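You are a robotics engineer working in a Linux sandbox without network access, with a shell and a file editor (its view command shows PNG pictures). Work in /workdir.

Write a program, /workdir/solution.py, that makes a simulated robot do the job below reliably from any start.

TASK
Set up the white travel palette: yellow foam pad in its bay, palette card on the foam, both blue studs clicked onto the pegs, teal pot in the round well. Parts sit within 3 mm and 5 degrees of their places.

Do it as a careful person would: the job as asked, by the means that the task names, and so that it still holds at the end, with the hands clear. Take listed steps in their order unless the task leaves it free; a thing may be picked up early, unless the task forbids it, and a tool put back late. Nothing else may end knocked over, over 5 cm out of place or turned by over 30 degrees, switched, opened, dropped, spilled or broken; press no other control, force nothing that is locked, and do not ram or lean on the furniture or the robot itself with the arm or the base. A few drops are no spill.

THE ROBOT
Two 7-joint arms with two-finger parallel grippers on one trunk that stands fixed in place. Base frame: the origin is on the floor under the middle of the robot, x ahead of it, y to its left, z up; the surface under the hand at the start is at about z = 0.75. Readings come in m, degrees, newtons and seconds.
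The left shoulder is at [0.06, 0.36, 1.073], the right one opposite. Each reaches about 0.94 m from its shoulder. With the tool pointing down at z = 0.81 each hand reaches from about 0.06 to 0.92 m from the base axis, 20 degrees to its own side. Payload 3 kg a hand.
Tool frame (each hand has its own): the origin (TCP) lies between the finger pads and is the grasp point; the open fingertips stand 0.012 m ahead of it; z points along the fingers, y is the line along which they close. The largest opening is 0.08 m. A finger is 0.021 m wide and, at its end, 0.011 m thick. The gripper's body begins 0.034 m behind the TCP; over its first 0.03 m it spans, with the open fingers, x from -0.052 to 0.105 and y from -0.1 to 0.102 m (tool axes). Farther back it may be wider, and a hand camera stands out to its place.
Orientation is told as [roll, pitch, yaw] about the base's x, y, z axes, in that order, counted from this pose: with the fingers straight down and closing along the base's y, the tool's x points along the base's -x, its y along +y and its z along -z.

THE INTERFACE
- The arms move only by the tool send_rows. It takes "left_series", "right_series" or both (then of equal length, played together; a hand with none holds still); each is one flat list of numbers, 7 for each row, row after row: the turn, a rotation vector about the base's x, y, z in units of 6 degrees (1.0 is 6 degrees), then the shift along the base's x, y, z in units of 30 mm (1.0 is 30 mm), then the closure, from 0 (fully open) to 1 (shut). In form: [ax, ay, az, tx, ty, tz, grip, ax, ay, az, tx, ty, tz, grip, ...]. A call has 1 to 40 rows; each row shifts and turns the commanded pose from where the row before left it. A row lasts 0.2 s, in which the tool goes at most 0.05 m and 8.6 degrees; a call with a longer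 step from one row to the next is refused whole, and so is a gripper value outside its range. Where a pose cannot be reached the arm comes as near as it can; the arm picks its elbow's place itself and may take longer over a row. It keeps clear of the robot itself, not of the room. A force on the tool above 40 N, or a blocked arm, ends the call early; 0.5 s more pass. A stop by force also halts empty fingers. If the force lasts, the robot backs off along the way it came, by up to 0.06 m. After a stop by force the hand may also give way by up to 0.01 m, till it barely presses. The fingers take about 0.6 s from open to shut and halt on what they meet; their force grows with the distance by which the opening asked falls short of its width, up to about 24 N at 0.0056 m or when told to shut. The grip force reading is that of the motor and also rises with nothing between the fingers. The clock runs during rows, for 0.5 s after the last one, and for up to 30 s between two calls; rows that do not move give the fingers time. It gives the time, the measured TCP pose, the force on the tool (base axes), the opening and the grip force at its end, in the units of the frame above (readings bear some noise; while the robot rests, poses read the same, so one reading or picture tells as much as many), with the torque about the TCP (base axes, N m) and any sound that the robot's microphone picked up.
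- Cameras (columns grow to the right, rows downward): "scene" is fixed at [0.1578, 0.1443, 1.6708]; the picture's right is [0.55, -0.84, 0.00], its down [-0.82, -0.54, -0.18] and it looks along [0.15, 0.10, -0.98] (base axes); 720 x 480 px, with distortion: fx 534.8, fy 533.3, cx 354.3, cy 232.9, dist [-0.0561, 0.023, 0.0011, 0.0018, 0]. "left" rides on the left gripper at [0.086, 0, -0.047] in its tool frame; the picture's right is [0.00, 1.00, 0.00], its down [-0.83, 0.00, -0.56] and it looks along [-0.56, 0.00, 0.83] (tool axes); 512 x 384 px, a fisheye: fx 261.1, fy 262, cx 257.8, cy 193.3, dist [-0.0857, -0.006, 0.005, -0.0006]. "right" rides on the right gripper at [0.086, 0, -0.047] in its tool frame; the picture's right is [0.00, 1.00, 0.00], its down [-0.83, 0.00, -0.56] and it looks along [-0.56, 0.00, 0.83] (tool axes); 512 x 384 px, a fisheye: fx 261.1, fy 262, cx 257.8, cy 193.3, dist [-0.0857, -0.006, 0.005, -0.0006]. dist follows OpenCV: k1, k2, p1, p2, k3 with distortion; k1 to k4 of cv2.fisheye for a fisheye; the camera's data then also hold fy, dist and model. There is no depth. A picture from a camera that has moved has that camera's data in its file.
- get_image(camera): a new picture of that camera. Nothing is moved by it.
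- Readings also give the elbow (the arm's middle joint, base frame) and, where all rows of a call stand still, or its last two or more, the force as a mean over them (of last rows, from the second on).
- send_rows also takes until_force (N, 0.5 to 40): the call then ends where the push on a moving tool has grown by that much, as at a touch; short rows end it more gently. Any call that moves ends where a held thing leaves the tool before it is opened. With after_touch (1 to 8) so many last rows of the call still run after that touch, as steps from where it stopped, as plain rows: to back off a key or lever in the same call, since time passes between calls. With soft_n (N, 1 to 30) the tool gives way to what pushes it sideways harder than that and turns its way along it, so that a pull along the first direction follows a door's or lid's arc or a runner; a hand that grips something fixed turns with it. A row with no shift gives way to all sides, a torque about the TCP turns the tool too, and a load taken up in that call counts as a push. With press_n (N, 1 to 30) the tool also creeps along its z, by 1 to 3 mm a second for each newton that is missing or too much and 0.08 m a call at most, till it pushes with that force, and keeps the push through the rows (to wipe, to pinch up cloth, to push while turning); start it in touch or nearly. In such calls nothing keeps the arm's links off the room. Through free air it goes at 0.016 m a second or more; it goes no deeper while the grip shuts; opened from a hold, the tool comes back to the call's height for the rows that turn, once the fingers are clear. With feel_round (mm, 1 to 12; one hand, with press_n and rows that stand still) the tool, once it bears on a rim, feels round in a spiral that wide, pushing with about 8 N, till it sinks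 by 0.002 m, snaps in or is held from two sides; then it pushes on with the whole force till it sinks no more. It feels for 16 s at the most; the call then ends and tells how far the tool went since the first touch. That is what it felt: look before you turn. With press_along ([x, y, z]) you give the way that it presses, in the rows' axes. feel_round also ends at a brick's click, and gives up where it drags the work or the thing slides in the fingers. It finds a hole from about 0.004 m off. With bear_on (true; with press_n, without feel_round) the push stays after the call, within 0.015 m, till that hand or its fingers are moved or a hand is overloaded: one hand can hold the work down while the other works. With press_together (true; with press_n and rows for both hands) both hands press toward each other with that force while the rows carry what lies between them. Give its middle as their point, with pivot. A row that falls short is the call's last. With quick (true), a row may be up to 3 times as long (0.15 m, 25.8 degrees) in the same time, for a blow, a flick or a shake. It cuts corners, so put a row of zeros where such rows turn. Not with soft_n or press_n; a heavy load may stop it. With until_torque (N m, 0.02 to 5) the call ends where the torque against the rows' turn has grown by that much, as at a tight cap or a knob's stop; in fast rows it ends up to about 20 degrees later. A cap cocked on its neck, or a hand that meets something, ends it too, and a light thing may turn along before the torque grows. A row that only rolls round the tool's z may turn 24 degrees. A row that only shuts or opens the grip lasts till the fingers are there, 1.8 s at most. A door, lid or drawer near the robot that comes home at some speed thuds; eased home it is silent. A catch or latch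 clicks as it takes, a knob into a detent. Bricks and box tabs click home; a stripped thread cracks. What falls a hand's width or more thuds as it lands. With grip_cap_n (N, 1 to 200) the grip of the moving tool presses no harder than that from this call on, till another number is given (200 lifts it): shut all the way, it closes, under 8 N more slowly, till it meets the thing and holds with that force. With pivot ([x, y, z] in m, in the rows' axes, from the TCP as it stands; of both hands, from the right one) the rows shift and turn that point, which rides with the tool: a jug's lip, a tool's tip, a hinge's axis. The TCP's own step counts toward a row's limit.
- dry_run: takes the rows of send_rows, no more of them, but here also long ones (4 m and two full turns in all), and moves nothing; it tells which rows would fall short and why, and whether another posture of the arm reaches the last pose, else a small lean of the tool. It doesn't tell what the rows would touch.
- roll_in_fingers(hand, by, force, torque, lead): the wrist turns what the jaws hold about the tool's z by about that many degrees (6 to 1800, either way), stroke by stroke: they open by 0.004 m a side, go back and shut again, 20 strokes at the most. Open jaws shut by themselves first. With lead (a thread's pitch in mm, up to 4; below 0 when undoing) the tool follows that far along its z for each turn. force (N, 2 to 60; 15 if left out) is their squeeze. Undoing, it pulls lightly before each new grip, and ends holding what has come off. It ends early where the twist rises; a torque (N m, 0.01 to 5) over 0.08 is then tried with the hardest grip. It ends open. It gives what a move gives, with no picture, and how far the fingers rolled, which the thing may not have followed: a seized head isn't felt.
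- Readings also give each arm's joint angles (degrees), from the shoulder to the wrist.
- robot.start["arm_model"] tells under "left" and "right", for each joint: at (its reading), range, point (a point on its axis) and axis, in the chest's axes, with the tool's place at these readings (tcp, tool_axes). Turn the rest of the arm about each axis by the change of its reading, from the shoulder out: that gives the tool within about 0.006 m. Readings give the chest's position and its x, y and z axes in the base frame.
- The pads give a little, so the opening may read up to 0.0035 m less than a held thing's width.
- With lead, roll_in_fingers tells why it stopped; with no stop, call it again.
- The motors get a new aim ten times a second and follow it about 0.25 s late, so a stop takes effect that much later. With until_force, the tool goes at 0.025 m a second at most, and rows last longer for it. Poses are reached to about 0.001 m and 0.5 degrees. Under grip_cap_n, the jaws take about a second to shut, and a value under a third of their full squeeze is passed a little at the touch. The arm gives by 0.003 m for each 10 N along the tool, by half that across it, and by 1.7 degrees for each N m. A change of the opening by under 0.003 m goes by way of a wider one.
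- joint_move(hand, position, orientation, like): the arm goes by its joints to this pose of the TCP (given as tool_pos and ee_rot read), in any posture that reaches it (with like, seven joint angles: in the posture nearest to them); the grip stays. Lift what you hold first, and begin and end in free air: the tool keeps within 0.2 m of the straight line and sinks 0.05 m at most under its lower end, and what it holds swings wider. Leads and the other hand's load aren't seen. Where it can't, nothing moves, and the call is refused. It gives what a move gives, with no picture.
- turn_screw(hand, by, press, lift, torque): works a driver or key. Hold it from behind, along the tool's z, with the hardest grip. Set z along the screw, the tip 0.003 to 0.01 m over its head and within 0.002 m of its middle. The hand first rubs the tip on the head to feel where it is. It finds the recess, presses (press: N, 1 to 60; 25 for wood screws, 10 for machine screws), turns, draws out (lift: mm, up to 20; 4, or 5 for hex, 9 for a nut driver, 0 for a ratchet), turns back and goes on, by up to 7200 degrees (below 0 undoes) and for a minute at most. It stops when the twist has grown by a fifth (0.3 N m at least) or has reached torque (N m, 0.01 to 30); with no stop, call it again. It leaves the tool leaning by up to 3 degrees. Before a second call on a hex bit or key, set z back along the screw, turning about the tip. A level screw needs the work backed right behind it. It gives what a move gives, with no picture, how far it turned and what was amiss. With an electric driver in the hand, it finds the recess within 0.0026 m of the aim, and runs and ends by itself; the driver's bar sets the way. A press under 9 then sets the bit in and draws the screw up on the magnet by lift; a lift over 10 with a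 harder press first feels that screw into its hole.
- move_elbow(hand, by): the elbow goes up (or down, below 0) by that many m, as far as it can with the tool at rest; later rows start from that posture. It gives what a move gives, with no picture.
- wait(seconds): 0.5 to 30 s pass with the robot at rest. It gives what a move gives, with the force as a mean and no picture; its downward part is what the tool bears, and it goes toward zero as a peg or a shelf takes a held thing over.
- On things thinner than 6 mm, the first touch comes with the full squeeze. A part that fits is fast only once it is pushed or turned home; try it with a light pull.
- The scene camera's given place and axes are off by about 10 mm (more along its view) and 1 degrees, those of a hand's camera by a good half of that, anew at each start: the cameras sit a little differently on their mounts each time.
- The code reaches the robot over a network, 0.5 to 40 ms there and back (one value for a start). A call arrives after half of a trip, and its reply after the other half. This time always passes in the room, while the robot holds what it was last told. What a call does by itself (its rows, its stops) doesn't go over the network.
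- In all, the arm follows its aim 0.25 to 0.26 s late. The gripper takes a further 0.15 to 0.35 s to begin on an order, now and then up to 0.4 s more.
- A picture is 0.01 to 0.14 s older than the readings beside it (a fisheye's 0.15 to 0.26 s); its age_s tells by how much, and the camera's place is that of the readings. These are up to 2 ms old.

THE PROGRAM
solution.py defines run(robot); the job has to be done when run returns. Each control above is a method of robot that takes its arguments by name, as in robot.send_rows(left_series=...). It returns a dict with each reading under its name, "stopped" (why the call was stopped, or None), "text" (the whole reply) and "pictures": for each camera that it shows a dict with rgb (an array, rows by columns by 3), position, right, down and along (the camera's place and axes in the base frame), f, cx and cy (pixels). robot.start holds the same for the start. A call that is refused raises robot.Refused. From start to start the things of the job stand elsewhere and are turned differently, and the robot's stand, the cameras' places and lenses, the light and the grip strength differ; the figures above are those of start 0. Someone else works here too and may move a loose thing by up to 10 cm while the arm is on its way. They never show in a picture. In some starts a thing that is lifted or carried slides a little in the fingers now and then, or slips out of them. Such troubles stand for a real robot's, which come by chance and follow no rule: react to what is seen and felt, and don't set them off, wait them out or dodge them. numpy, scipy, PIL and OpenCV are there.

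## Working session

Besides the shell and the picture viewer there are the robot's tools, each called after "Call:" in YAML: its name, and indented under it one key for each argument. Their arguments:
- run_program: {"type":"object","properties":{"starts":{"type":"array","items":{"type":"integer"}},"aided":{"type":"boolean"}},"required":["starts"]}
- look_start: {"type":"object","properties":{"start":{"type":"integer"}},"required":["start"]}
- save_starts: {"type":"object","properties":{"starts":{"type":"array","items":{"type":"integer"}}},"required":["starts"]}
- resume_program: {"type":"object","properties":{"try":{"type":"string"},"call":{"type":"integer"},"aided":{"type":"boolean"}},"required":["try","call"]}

Start 0 reads:
time_s: 0.0
left_tool_pos: [0.4624, 0.4867, 1.0671]
left_ee_rot: [0.0, 0.0, 0.0]
left_force: [0.7, 0.9, 0.5]
left_wrist_torque: [0.01, 0.04, -0.02]
left_grip_width: 0.08
left_gripper_force: 0.0
left_joint angles: [-19.6, -21.5, 2.0, 141.9, 0.9, 59.6, -18.2]
left_elbow: [0.0262, 0.3448, 1.4009]
right_tool_pos: [0.4812, 0.0632, 1.0412]
right_ee_rot: [0.0, 0.0, 0.0]
right_force: [-0.6, -0.3, -0.5]
right_wrist_torque: [-0.03, 0.0, -0.04]
right_grip_width: 0.0801
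right_gripper_force: 0.1
right_joint angles: [40.9, 9.9, 4.5, 110.3, -0.9, 59.8, 45.8]
right_elbow: [0.1606, -0.2646, 1.3693]
chest position: [-0.0, -0.0, 1.0728]
chest axes: [[1.0, 0.0, 0.0], [0.0, 1.0, 0.0], [0.0, 0.0, 1.0]]
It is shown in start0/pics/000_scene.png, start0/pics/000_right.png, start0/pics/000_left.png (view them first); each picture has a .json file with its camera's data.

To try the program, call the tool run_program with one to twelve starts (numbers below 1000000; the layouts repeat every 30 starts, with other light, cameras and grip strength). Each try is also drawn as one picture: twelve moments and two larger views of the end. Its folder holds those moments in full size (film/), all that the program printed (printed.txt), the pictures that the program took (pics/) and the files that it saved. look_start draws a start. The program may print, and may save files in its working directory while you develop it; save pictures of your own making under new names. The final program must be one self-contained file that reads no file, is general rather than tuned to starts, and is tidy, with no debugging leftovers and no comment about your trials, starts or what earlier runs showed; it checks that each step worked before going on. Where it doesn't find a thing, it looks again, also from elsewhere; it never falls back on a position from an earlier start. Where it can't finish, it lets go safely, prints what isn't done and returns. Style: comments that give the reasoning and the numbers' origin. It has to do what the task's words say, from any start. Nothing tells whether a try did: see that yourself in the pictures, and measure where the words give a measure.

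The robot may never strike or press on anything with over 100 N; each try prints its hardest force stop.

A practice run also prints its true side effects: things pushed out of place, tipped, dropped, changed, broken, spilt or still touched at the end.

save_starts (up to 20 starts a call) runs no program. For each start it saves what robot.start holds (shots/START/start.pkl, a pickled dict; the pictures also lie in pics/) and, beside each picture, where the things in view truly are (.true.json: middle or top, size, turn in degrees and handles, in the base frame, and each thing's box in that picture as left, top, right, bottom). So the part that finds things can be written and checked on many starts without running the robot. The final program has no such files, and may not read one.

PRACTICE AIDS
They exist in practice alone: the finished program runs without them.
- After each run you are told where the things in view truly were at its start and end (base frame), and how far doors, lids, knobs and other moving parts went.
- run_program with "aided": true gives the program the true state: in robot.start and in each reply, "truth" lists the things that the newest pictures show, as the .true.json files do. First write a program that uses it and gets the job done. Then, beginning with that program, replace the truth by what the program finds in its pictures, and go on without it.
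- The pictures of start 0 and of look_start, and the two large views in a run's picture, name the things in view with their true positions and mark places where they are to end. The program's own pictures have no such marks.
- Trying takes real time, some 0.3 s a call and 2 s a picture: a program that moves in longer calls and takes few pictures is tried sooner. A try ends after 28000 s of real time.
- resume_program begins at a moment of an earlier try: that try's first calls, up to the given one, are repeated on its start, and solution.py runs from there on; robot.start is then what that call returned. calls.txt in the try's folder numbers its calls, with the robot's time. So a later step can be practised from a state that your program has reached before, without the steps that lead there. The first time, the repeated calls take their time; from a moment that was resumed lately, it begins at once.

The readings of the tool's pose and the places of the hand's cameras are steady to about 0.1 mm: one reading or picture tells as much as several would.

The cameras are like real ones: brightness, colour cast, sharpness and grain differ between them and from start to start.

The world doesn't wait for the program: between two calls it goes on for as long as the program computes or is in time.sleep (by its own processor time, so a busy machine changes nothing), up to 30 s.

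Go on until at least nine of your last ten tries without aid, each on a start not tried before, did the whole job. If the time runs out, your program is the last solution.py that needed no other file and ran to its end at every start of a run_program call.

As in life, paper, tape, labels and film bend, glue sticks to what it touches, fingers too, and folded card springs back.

```bash
cd /workdir; ls -laR . | head -50; cat start0/pics/*.json; nproc; python3 -c "import cv2, scipy, numpy; print(cv2.__version__, scipy.__version__, numpy.__version__)"
```

```text
.:
total 16
drwxr-xr-x  4 agent agent 4096 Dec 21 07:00 .
drwxr-xr-x 22 root  root  4096 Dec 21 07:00 ..
drwxr-xr-x  2 agent agent 4096 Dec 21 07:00 pics
drwxr-xr-x  3 agent agent 4096 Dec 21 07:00 start0

./pics:
total 8
drwxr-xr-x 2 agent agent 4096 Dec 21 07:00 .
drwxr-xr-x 4 agent agent 4096 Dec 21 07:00 ..

./start0:
total 12
drwxr-xr-x 3 agent agent 4096 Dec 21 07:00 .
drwxr-xr-x 4 agent agent 4096 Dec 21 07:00 ..
drwxr-xr-x 2 agent agent 4096 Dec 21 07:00 pics

./start0/pics:
total 992
drwxr-xr-x 2 agent agent   4096 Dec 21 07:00 .
drwxr-xr-x 3 agent agent   4096 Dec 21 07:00 ..
-rw-r--r-- 1 agent agent    269 Jan  1  1970 000_left.json
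-rw-r--r-- 1 agent agent 263242 Jan  1  1970 000_left.png
-rw-r--r-- 1 agent agent    269 Jan  1  1970 000_right.json
-rw-r--r-- 1 agent agent 274501 Jan  1  1970 000_right.png
-rw-r--r-- 1 agent agent    275 Jan  1  1970 000_scene.json
-rw-r--r-- 1 agent agent 448364 Jan  1  1970 000_scene.png
{"position": [0.3775, 0.4872, 1.1148], "right": [-0.0002, 1.0, 0.0002], "down": [0.8271, 0.0001, 0.562], "along": [0.562, 0.0003, -0.8271], "f": 261.1, "cx": 257.8, "cy": 193.3, "fy": 262.0, "dist": [-0.0857, -0.006, 0.005, -0.0006], "model": "fisheye", "age_s": 0.236}{"position": [0.3953, 0.0632, 1.0895], "right": [-0.0001, 1.0, -0.0], "down": [0.8271, 0.0001, 0.5619], "along": [0.5619, 0.0001, -0.8271], "f": 261.1, "cx": 257.8, "cy": 193.3, "fy": 262.0, "dist": [-0.0857, -0.006, 0.005, -0.0006], "model": "fisheye", "age_s": 0.232}{"position": [0.1578, 0.1443, 1.6708], "right": [0.5488, -0.8359, 0.0], "down": [-0.8221, -0.5397, -0.1814], "along": [0.1516, 0.0995, -0.9834], "f": 534.8, "cx": 354.3, "cy": 232.9, "fy": 533.3, "dist": [-0.0561, 0.023, 0.0011, 0.0018, 0], "model": "radial", "age_s": 0.085}2
4.12.0 1.16.1 2.3.5
```

View /workdir/start0/pics/000_scene.png

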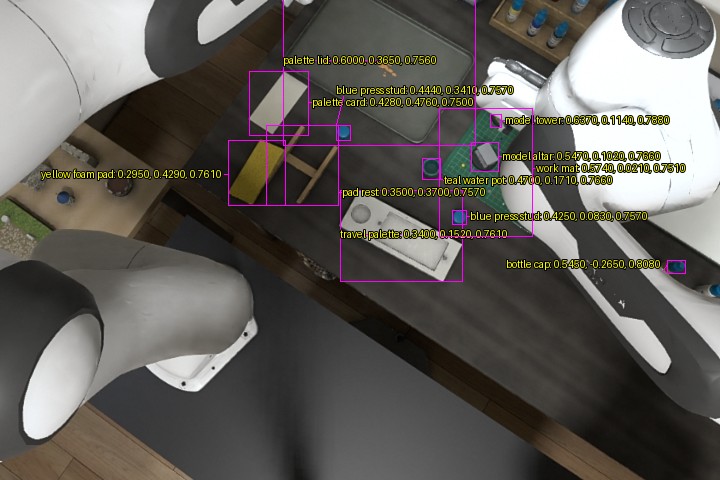

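View /workdir/start0/pics/000_right.png

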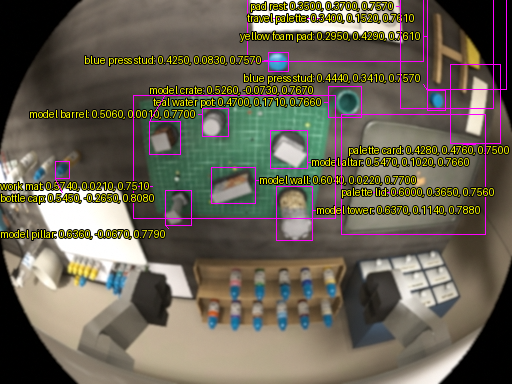

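View /workdir/start0/pics/000_left.png

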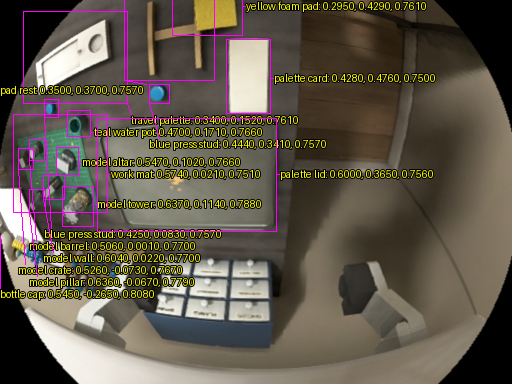

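Call:
save_starts:
  starts: [0,1,2,3,4,5,6,7,8,9,10,11,12,13,14,15,16,17,18,19]

```text
shots/0: start.pkl, pics/000_scene.true.json, pics/000_right.true.json, pics/000_left.true.json
shots/1: start.pkl, pics/000_scene.true.json, pics/000_right.true.json, pics/000_left.true.json
shots/2: start.pkl, pics/000_scene.true.json, pics/000_right.true.json, pics/000_left.true.json
shots/3: start.pkl, pics/000_scene.true.json, pics/000_right.true.json, pics/000_left.true.json
shots/4: start.pkl, pics/000_scene.true.json, pics/000_right.true.json, pics/000_left.true.json
shots/5: start.pkl, pics/000_scene.true.json, pics/000_right.true.json, pics/000_left.true.json
shots/6: start.pkl, pics/000_scene.true.json, pics/000_right.true.json, pics/000_left.true.json
shots/7: start.pkl, pics/000_scene.true.json, pics/000_right.true.json, pics/000_left.true.json
shots/8: start.pkl, pics/000_scene.true.json, pics/000_right.true.json, pics/000_left.true.json
shots/9: start.pkl, pics/000_scene.true.json, pics/000_right.true.json, pics/000_left.true.json
shots/10: start.pkl, pics/000_scene.true.json, pics/000_right.true.json, pics/000_left.true.json
shots/11: start.pkl, pics/000_scene.true.json, pics/000_right.true.json, pics/000_left.true.json
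shots/12: start.pkl, pics/000_scene.true.json, pics/000_right.true.json, pics/000_left.true.json
shots/13: start.pkl, pics/000_scene.true.json, pics/000_right.true.json, pics/000_left.true.json
shots/14: start.pkl, pics/000_scene.true.json, pics/000_right.true.json, pics/000_left.true.json
shots/15: start.pkl, pics/000_scene.true.json, pics/000_right.true.json, pics/000_left.true.json
shots/16: start.pkl, pics/000_scene.true.json, pics/000_right.true.json, pics/000_left.true.json
shots/17: start.pkl, pics/000_scene.true.json, pics/000_right.true.json, pics/000_left.true.json
shots/18: start.pkl, pics/000_scene.true.json, pics/000_right.true.json, pics/000_left.true.json
shots/19: start.pkl, pics/000_scene.true.json, pics/000_right.true.json, pics/000_left.true.json
```

Call:
look_start:
  start: 1

```text
time_s: 0.0
left_tool_pos: [0.5148, 0.4273, 1.0047]
left_ee_rot: [0.0, 0.0, 0.0]
left_force: [0.3, -0.4, 0.5]
left_wrist_torque: [0.0, 0.03, 0.0]
left_grip_width: 0.0801
left_gripper_force: 0.1
left_joint angles: [-10.1, -10.0, 1.7, 140.5, 0.4, 49.5, -8.7]
left_elbow: [0.0854, 0.3616, 1.4003]
right_tool_pos: [0.6467, -0.0697, 1.068]
right_ee_rot: [0.0, 0.0, 0.0]
right_force: [0.4, -0.1, -0.9]
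right_wrist_torque: [-0.01, -0.04, -0.02]
right_grip_width: 0.08
right_gripper_force: 0.1
right_joint angles: [22.4, 18.9, 4.5, 93.6, -1.6, 67.6, 27.3]
right_elbow: [0.2235, -0.2877, 1.3454]
chest position: [0.0, 0.0, 1.073]
chest axes: [[1.0, 0.0, 0.0], [0.0, 1.0, 0.0], [0.0, 0.0, 1.0]]
pictures: runs/002_start1/pics/000_scene.png, runs/002_start1/pics/000_right.png, runs/002_start1/pics/000_left.png
```

```bash
cd /workdir; ls -R shots/0 runs; for c in scene left right; do python3 -m json.tool --compact shots/0/pics/000_$c.true.json; echo; done; python3 -c "
import pickle
d=pickle.load(open('shots/0/start.pkl','rb'))
for k,v in d.items():
    if k=='pictures':
        for c,p in v.items(): print(c,{a:(b if a!='rgb' else b.shape) for a,b in p.items()})
    else: print(k,repr(v))
"
```

```text
runs:
002_start1

runs/002_start1:
pics

runs/002_start1/pics:
000_left.json
000_left.png
000_right.json
000_right.png
000_scene.json
000_scene.png

shots/0:
pics
start.pkl

shots/0/pics:
000_left.json
000_left.png
000_left.true.json
000_right.json
000_right.png
000_right.true.json
000_scene.json
000_scene.png
000_scene.true.json
{"time_s":0.0,"things":[{"name":"travel palette","centre":[0.34,0.152,0.761],"size":[0.204,0.074,0.023],"yaw":95.0,"tilt":0,"foot_top_z":[0.75,0.773],"box":[340,190,462,281]},{"name":"yellow foam pad","centre":[0.295,0.429,0.761],"size":[0.115,0.055,0.006],"yaw":-175.0,"tilt":18,"foot_top_z":[0.75,0.772],"box":[228,140,285,205]},{"name":"palette card","centre":[0.428,0.476,0.75],"size":[0.114,0.054,0.001],"yaw":0.0,"tilt":0,"foot_top_z":[0.75,0.751],"box":[249,71,308,135]},{"name":"teal water pot","centre":[0.47,0.171,0.766],"size":[0.032,0.032,0.03],"yaw":-63.0,"tilt":6,"foot_top_z":[0.749,0.783],"box":[422,158,440,179]},{"name":"blue press stud","centre":[0.444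,0.341,0.757],"size":[0.024,0.024,0.014],"yaw":100.0,"tilt":0,"foot_top_z":[0.75,0.764],"box":[336,125,350,140]},{"name":"blue press stud","centre":[0.425,0.083,0.757],"size":[0.024,0.024,0.014],"yaw":59.0,"tilt":0,"foot_top_z":[0.75,0.764],"box":[452,210,466,224]},{"name":"model barrel","centre":[0.506,0.001,0.77],"size":[0.032,0.032,0.034],"yaw":-92.0,"tilt":0,"foot_top_z":[0.753,0.786]},{"name":"model altar","centre":[0.547,0.102,0.766],"size":[0.05,0.05,0.026],"yaw":-120.0,"tilt":0,"foot_top_z":[0.753,0.779],"box":[471,142,498,171]},{"name":"model wall","centre":[0.604,0.022,0.77],"size":[0.062,0.026,0.034],"yaw":-68.0,"tilt":0,"foot_top_z":[0.753,0.787]},{"name":"model tower","centre":[0.637,0.114,0.788],"size":[0.05,0.05,0.07],"yaw":-92.0,"tilt":0,"foot_top_z":[0.753,0.822],"box":[490,114,501,127]},{"name":"work mat","centre":[0.574,0.021,0.751],"size":[0.27,0.2,0.003],"yaw":-92.0,"tilt":0,"foot_top_z":[0.75,0.753],"box":[439,108,532,236]},{"name":"model crate","centre":[0.526,-0.073,0.767],"size":[0.04,0.04,0.028],"yaw":-80.0,"tilt":0,"foot_top_z":[0.753,0.78]},{"name":"model pillar","centre":[0.636,-0.067,0.779],"size":[0.032,0.032,0.052],"yaw":-67.0,"tilt":0,"foot_top_z":[0.753,0.804]},{"name":"pad rest","centre":[0.35,0.37,0.757],"size":[0.08,0.124,0.014],"yaw":-89.0,"tilt":0,"foot_top_z":[0.75,0.764],"box":[266,125,338,205]},{"name":"palette lid","centre":[0.6,0.365,0.756],"size":[0.308,0.212,0.012],"yaw":-89.0,"tilt":0,"foot_top_z":[0.75,0.762],"box":[283,-18,475,145]},{"name":"bottle cap","centre":[0.545,-0.265,0.808],"size":[0.02,0.02,0.028],"yaw":-82.0,"tilt":0,"foot_top_z":[0.794,0.822],"box":[667,260,685,273]}]}

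{"time_s":0.0,"things":[{"name":"travel palette","centre":[0.34,0.152,0.761],"size":[0.204,0.074,0.023],"yaw":95.0,"tilt":0,"foot_top_z":[0.75,0.773],"box":[23,11,127,103]},{"name":"yellow foam pad","centre":[0.295,0.429,0.761],"size":[0.115,0.055,0.006],"yaw":-175.0,"tilt":18,"foot_top_z":[0.75,0.772],"box":[172,-39,242,35]},{"name":"palette card","centre":[0.428,0.476,0.75],"size":[0.114,0.054,0.001],"yaw":0.0,"tilt":0,"foot_top_z":[0.75,0.751],"box":[226,39,270,113]},{"name":"teal water pot","centre":[0.47,0.171,0.766],"size":[0.032,0.032,0.03],"yaw":-63.0,"tilt":6,"foot_top_z":[0.749,0.783],"box":[67,110,90,136]},{"name":"blue press stud","centre":[0.444,0.341,0.757],"size":[0.024,0.024,0.014],"yaw":100.0,"tilt":0,"foot_top_z":[0.75,0.764],"box":[149,84,169,103]},{"name":"blue press stud","centre":[0.425,0.083,0.757],"size":[0.024,0.024,0.014],"yaw":59.0,"tilt":0,"foot_top_z":[0.75,0.764],"box":[44,99,58,117]},{"name":"model barrel","centre":[0.506,0.001,0.77],"size":[0.032,0.032,0.034],"yaw":-92.0,"tilt":0,"foot_top_z":[0.753,0.786],"box":[29,139,44,160]},{"name":"model altar","centre":[0.547,0.102,0.766],"size":[0.05,0.05,0.026],"yaw":-120.0,"tilt":0,"foot_top_z":[0.753,0.779],"box":[56,147,78,175]},{"name":"model wall","centre":[0.604,0.022,0.77],"size":[0.062,0.026,0.034],"yaw":-68.0,"tilt":0,"foot_top_z":[0.753,0.787],"box":[43,175,64,199]},{"name":"model tower","centre":[0.637,0.114,0.788],"size":[0.05,0.05,0.07],"yaw":-92.0,"tilt":0,"foot_top_z":[0.753,0.822],"box":[62,186,93,226]},{"name":"work mat","centre":[0.574,0.021,0.751],"size":[0.27,0.2,0.003],"yaw":-92.0,"tilt":0,"foot_top_z":[0.75,0.753],"box":[13,114,107,212]},{"name":"model crate","centre":[0.526,-0.073,0.767],"size":[0.04,0.04,0.028],"yaw":-80.0,"tilt":0,"foot_top_z":[0.753,0.78],"box":[18,148,33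,169]},{"name":"model pillar","centre":[0.636,-0.067,0.779],"size":[0.032,0.032,0.052],"yaw":-67.0,"tilt":0,"foot_top_z":[0.753,0.804],"box":[29,189,45,212]},{"name":"pad rest","centre":[0.35,0.37,0.757],"size":[0.08,0.124,0.014],"yaw":-89.0,"tilt":0,"foot_top_z":[0.75,0.764],"box":[124,-10,214,80]},{"name":"palette lid","centre":[0.6,0.365,0.756],"size":[0.308,0.212,0.012],"yaw":-89.0,"tilt":0,"foot_top_z":[0.75,0.762],"box":[97,118,276,231]},{"name":"bottle cap","centre":[0.545,-0.265,0.808],"size":[0.02,0.02,0.028],"yaw":-82.0,"tilt":0,"foot_top_z":[0.794,0.822],"box":[-5,173,-1,182]}]}

{"time_s":0.0,"things":[{"name":"travel palette","centre":[0.34,0.152,0.761],"size":[0.204,0.074,0.023],"yaw":95.0,"tilt":0,"foot_top_z":[0.75,0.773],"box":[247,-27,423,61]},{"name":"yellow foam pad","centre":[0.295,0.429,0.761],"size":[0.115,0.055,0.006],"yaw":-175.0,"tilt":18,"foot_top_z":[0.75,0.772],"box":[427,-15,506,89]},{"name":"palette card","centre":[0.428,0.476,0.75],"size":[0.114,0.054,0.001],"yaw":0.0,"tilt":0,"foot_top_z":[0.75,0.751],"box":[450,64,500,143]},{"name":"teal water pot","centre":[0.47,0.171,0.766],"size":[0.032,0.032,0.03],"yaw":-63.0,"tilt":6,"foot_top_z":[0.749,0.783],"box":[328,86,361,117]},{"name":"blue press stud","centre":[0.444,0.341,0.757],"size":[0.024,0.024,0.014],"yaw":100.0,"tilt":0,"foot_top_z":[0.75,0.764],"box":[427,90,445,110]},{"name":"blue press stud","centre":[0.425,0.083,0.757],"size":[0.024,0.024,0.014],"yaw":59.0,"tilt":0,"foot_top_z":[0.75,0.764],"box":[268,52,288,71]},{"name":"model barrel","centre":[0.506,0.001,0.77],"size":[0.032,0.032,0.034],"yaw":-92.0,"tilt":0,"foot_top_z":[0.753,0.786],"box":[202,108,228,136]},{"name":"model altar","centre":[0.547,0.102,0.766],"size":[0.05,0.05,0.026],"yaw":-120.0,"tilt":0,"foot_top_z":[0.753,0.779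],"box":[270,130,307,168]},{"name":"model wall","centre":[0.604,0.022,0.77],"size":[0.062,0.026,0.034],"yaw":-68.0,"tilt":0,"foot_top_z":[0.753,0.787],"box":[211,167,255,203]},{"name":"model tower","centre":[0.637,0.114,0.788],"size":[0.05,0.05,0.07],"yaw":-92.0,"tilt":0,"foot_top_z":[0.753,0.822],"box":[276,186,312,240]},{"name":"work mat","centre":[0.574,0.021,0.751],"size":[0.27,0.2,0.003],"yaw":-92.0,"tilt":0,"foot_top_z":[0.75,0.753],"box":[133,95,335,218]},{"name":"model crate","centre":[0.526,-0.073,0.767],"size":[0.04,0.04,0.028],"yaw":-80.0,"tilt":0,"foot_top_z":[0.753,0.78],"box":[149,121,180,154]},{"name":"model pillar","centre":[0.636,-0.067,0.779],"size":[0.032,0.032,0.052],"yaw":-67.0,"tilt":0,"foot_top_z":[0.753,0.804],"box":[165,190,191,225]},{"name":"pad rest","centre":[0.35,0.37,0.757],"size":[0.08,0.124,0.014],"yaw":-89.0,"tilt":0,"foot_top_z":[0.75,0.764],"box":[400,-4,493,108]},{"name":"palette lid","centre":[0.6,0.365,0.756],"size":[0.308,0.212,0.012],"yaw":-89.0,"tilt":0,"foot_top_z":[0.75,0.762],"box":[341,114,485,234]},{"name":"bottle cap","centre":[0.545,-0.265,0.808],"size":[0.02,0.02,0.028],"yaw":-82.0,"tilt":0,"foot_top_z":[0.794,0.822],"box":[55,161,69,178]}]}

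stopped None
text 'time_s: 0.0\nleft_tool_pos: [0.4624, 0.4867, 1.0671]\nleft_ee_rot: [0.0, 0.0, 0.0]\nleft_force: [0.7, 0.9, 0.5]\nleft_wrist_torque: [0.01, 0.04, -0.02]\nleft_grip_width: 0.08\nleft_gripper_force: 0.0\nleft_joint angles: [-19.6, -21.5, 2.0, 141.9, 0.9, 59.6, -18.2]\nleft_elbow: [0.0262, 0.3448, 1.4009]\nright_tool_pos: [0.4812, 0.0632, 1.0412]\nright_ee_rot: [0.0, 0.0, 0.0]\nright_force: [-0.6, -0.3, -0.5]\nright_wrist_torque: [-0.03, 0.0, -0.04]\nright_grip_width: 0.0801\nright_gripper_force: 0.1\nright_joint angles: [40.9, 9.9, 4.5, 110.3, -0.9, 59.8, 45.8]\nright_elbow: [0.1606, -0.2646, 1.3693]\nchest position: [-0.0, -0.0, 1.0728]\nchest axes: [[1.0, 0.0, 0.0], [0.0, 1.0, 0.0], [0.0, 0.0, 1.0]]'
time_s 0.0
left_tool_pos [0.4624, 0.4867, 1.0671]
left_ee_rot [0.0, 0.0, 0.0]
left_force [0.7, 0.9, 0.5]
left_wrist_torque [0.01, 0.04, -0.02]
left_grip_width 0.08
left_gripper_force 0.0
left_joint angles [-19.6, -21.5, 2.0, 141.9, 0.9, 59.6, -18.2]
left_elbow [0.0262, 0.3448, 1.4009]
right_tool_pos [0.4812, 0.0632, 1.0412]
right_ee_rot [0.0, 0.0, 0.0]
right_force [-0.6, -0.3, -0.5]
right_wrist_torque [-0.03, 0.0, -0.04]
right_grip_width 0.0801
right_gripper_force 0.1
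right_joint angles [40.9, 9.9, 4.5, 110.3, -0.9, 59.8, 45.8]
right_elbow [0.1606, -0.2646, 1.3693]
chest position [-0.0, -0.0, 1.0728]
chest axes [[1.0, 0.0, 0.0], [0.0, 1.0, 0.0], [0.0, 0.0, 1.0]]
scene {'position': array([0.1578, 0.1443, 1.6708]), 'right': array([ 0.5488, -0.8359,  0.    ]), 'down': array([-0.8221, -0.5397, -0.1814]), 'along': array([ 0.1516,  0.0995, -0.9834]), 'f': 534.8, 'cx': 354.3, 'cy': 232.9, 'fy': 533.3, 'dist': array([-0.0561,  0.023 ,  0.0011,  0.0018,  0.    ]), 'model': 'radial', 'age_s': 0.085, 'rgb': (480, 720, 3)}
right {'position': array([0.3953, 0.0632, 1.0895]), 'right': array([-1.e-04,  1.e+00, -0.e+00]), 'down': array([8.271e-01, 1.000e-04, 5.619e-01]), 'along': array([ 5.619e-01,  1.000e-04, -8.271e-01]), 'f': 261.1, 'cx': 257.8, 'cy': 193.3, 'fy': 262.0, 'dist': array([-0.0857, -0.006 ,  0.005 , -0.0006]), 'model': 'fisheye', 'age_s': 0.232, 'rgb': (384, 512, 3)}
left {'position': array([0.3775, 0.4872, 1.1148]), 'right': array([-2.e-04,  1.e+00,  2.e-04]), 'down': array([8.271e-01, 1.000e-04, 5.620e-01]), 'along': array([ 5.620e-01,  3.000e-04, -8.271e-01]), 'f': 261.1, 'cx': 257.8, 'cy': 193.3, 'fy': 262.0, 'dist': array([-0.0857, -0.006 ,  0.005 , -0.0006]), 'model': 'fisheye', 'age_s': 0.236, 'rgb': (384, 512, 3)}
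arm_model {'left': {'at': [-19.64, -21.52, 2.02, 141.91, 0.86, 59.61, -18.19], 'range': [[-164.0, 164.0], [-99.0, 99.0], [-164.0, 164.0], [6.0, 174.0], [-164.0, 164.0], [-33.0, 179.0], [-209.0, 119.0]], 'point': [[0.06, 0.36, 0.0], [0.06, 0.36, 0.0], [-0.0492, 0.3211, 0.294], [0.0241, 0.3441, 0.3242], [0.3788, 0.4593, 0.2011], [0.3788, 0.4593, 0.2011], [0.4623, 0.4868, 0.094]], 'axis': [[0.0, 0.0, -1.0], [-0.336, 0.9419, 0.0], [0.3455, 0.1233, -0.9303], [-0.3049, 0.9523, 0.0129], [-0.8194, -0.2693, 0.506], [-0.3122, 0.95, 0.0], [0.0001, 0.0001, 1.0]], 'slides': [False, False, False, False, False, False, False], 'tcp': [0.4623, 0.4868, -0.006], 'tool_axes': [[-1.0, 0.0001, 0.0001], [0.0001, 1.0, -0.0001], [-0.0001, -0.0001, -1.0]]}, 'right': {'at': [40.87, 9.93, 4.51, 110.31, -0.9, 59.78, 45.77], 'range': [[-164.0, 164.0], [-99.0, 99.0], [-164.0, 164.0], [6.0, 174.0], [-164.0, 164.0], [-33.0, 179.0], [-209.0, 119.0]], 'point': [[0.06, -0.36, 0.0], [0.06, -0.36, 0.0], [0.1012, -0.3243, 0.3113], [0.1582, -0.2664, 0.2971], [0.4196, 0.0002, 0.1751], [0.4196, 0.0002, 0.1751], [0.481, 0.0632, 0.0681]], 'axis': [[0.0, 0.0, 1.0], [-0.6543, 0.7562, 0.0], [0.1305, 0.1129, 0.985], [-0.7109, 0.7032, 0.0136], [0.6028, 0.6191, -0.5032], [-0.7165, 0.6976, 0.0], [0.0, 0.0, -1.0]], 'slides': [False, False, False, False, False, False, False], 'tcp': [0.481, 0.0632, -0.0319], 'tool_axes': [[-1.0, 0.0001, 0.0], [0.0001, 1.0, 0.0], [0.0, 0.0, -1.0]]}}
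```

View /workdir/runs/002_start1/pics/000_scene.png

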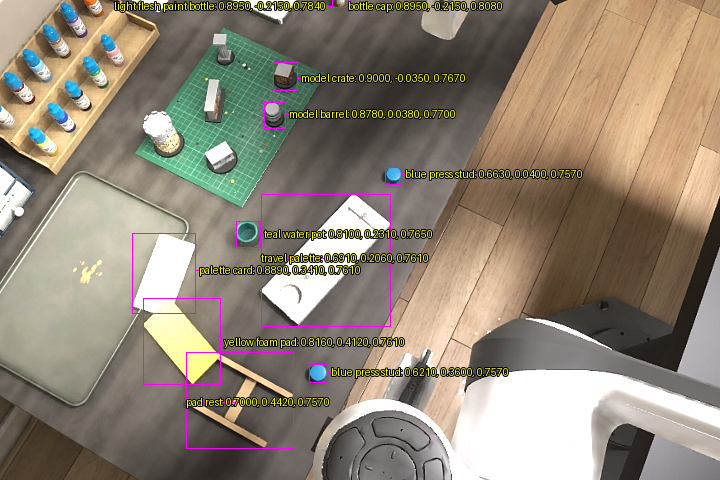

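Call:
save_starts:
  starts: [20,21,22,23,24,25,26,27,28,29,30,31,32,33,34,35,36,37,38,39]

```text
shots/20: start.pkl, pics/000_scene.true.json, pics/000_right.true.json, pics/000_left.true.json
shots/21: start.pkl, pics/000_scene.true.json, pics/000_right.true.json, pics/000_left.true.json
shots/22: start.pkl, pics/000_scene.true.json, pics/000_right.true.json, pics/000_left.true.json
shots/23: start.pkl, pics/000_scene.true.json, pics/000_right.true.json, pics/000_left.true.json
shots/24: start.pkl, pics/000_scene.true.json, pics/000_right.true.json, pics/000_left.true.json
shots/25: start.pkl, pics/000_scene.true.json, pics/000_right.true.json, pics/000_left.true.json
shots/26: start.pkl, pics/000_scene.true.json, pics/000_right.true.json, pics/000_left.true.json
shots/27: start.pkl, pics/000_scene.true.json, pics/000_right.true.json, pics/000_left.true.json
shots/28: start.pkl, pics/000_scene.true.json, pics/000_right.true.json, pics/000_left.true.json
shots/29: start.pkl, pics/000_scene.true.json, pics/000_right.true.json, pics/000_left.true.json
shots/30: start.pkl, pics/000_scene.true.json, pics/000_right.true.json, pics/000_left.true.json
shots/31: start.pkl, pics/000_scene.true.json, pics/000_right.true.json, pics/000_left.true.json
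shots/32: start.pkl, pics/000_scene.true.json, pics/000_right.true.json, pics/000_left.true.json
shots/33: start.pkl, pics/000_scene.true.json, pics/000_right.true.json, pics/000_left.true.json
shots/34: start.pkl, pics/000_scene.true.json, pics/000_right.true.json, pics/000_left.true.json
shots/35: start.pkl, pics/000_scene.true.json, pics/000_right.true.json, pics/000_left.true.json
shots/36: start.pkl, pics/000_scene.true.json, pics/000_right.true.json, pics/000_left.true.json
shots/37: start.pkl, pics/000_scene.true.json, pics/000_right.true.json, pics/000_left.true.json
shots/38: start.pkl, pics/000_scene.true.json, pics/000_right.true.json, pics/000_left.true.json
shots/39: start.pkl, pics/000_scene.true.json, pics/000_right.true.json, pics/000_left.true.json
```

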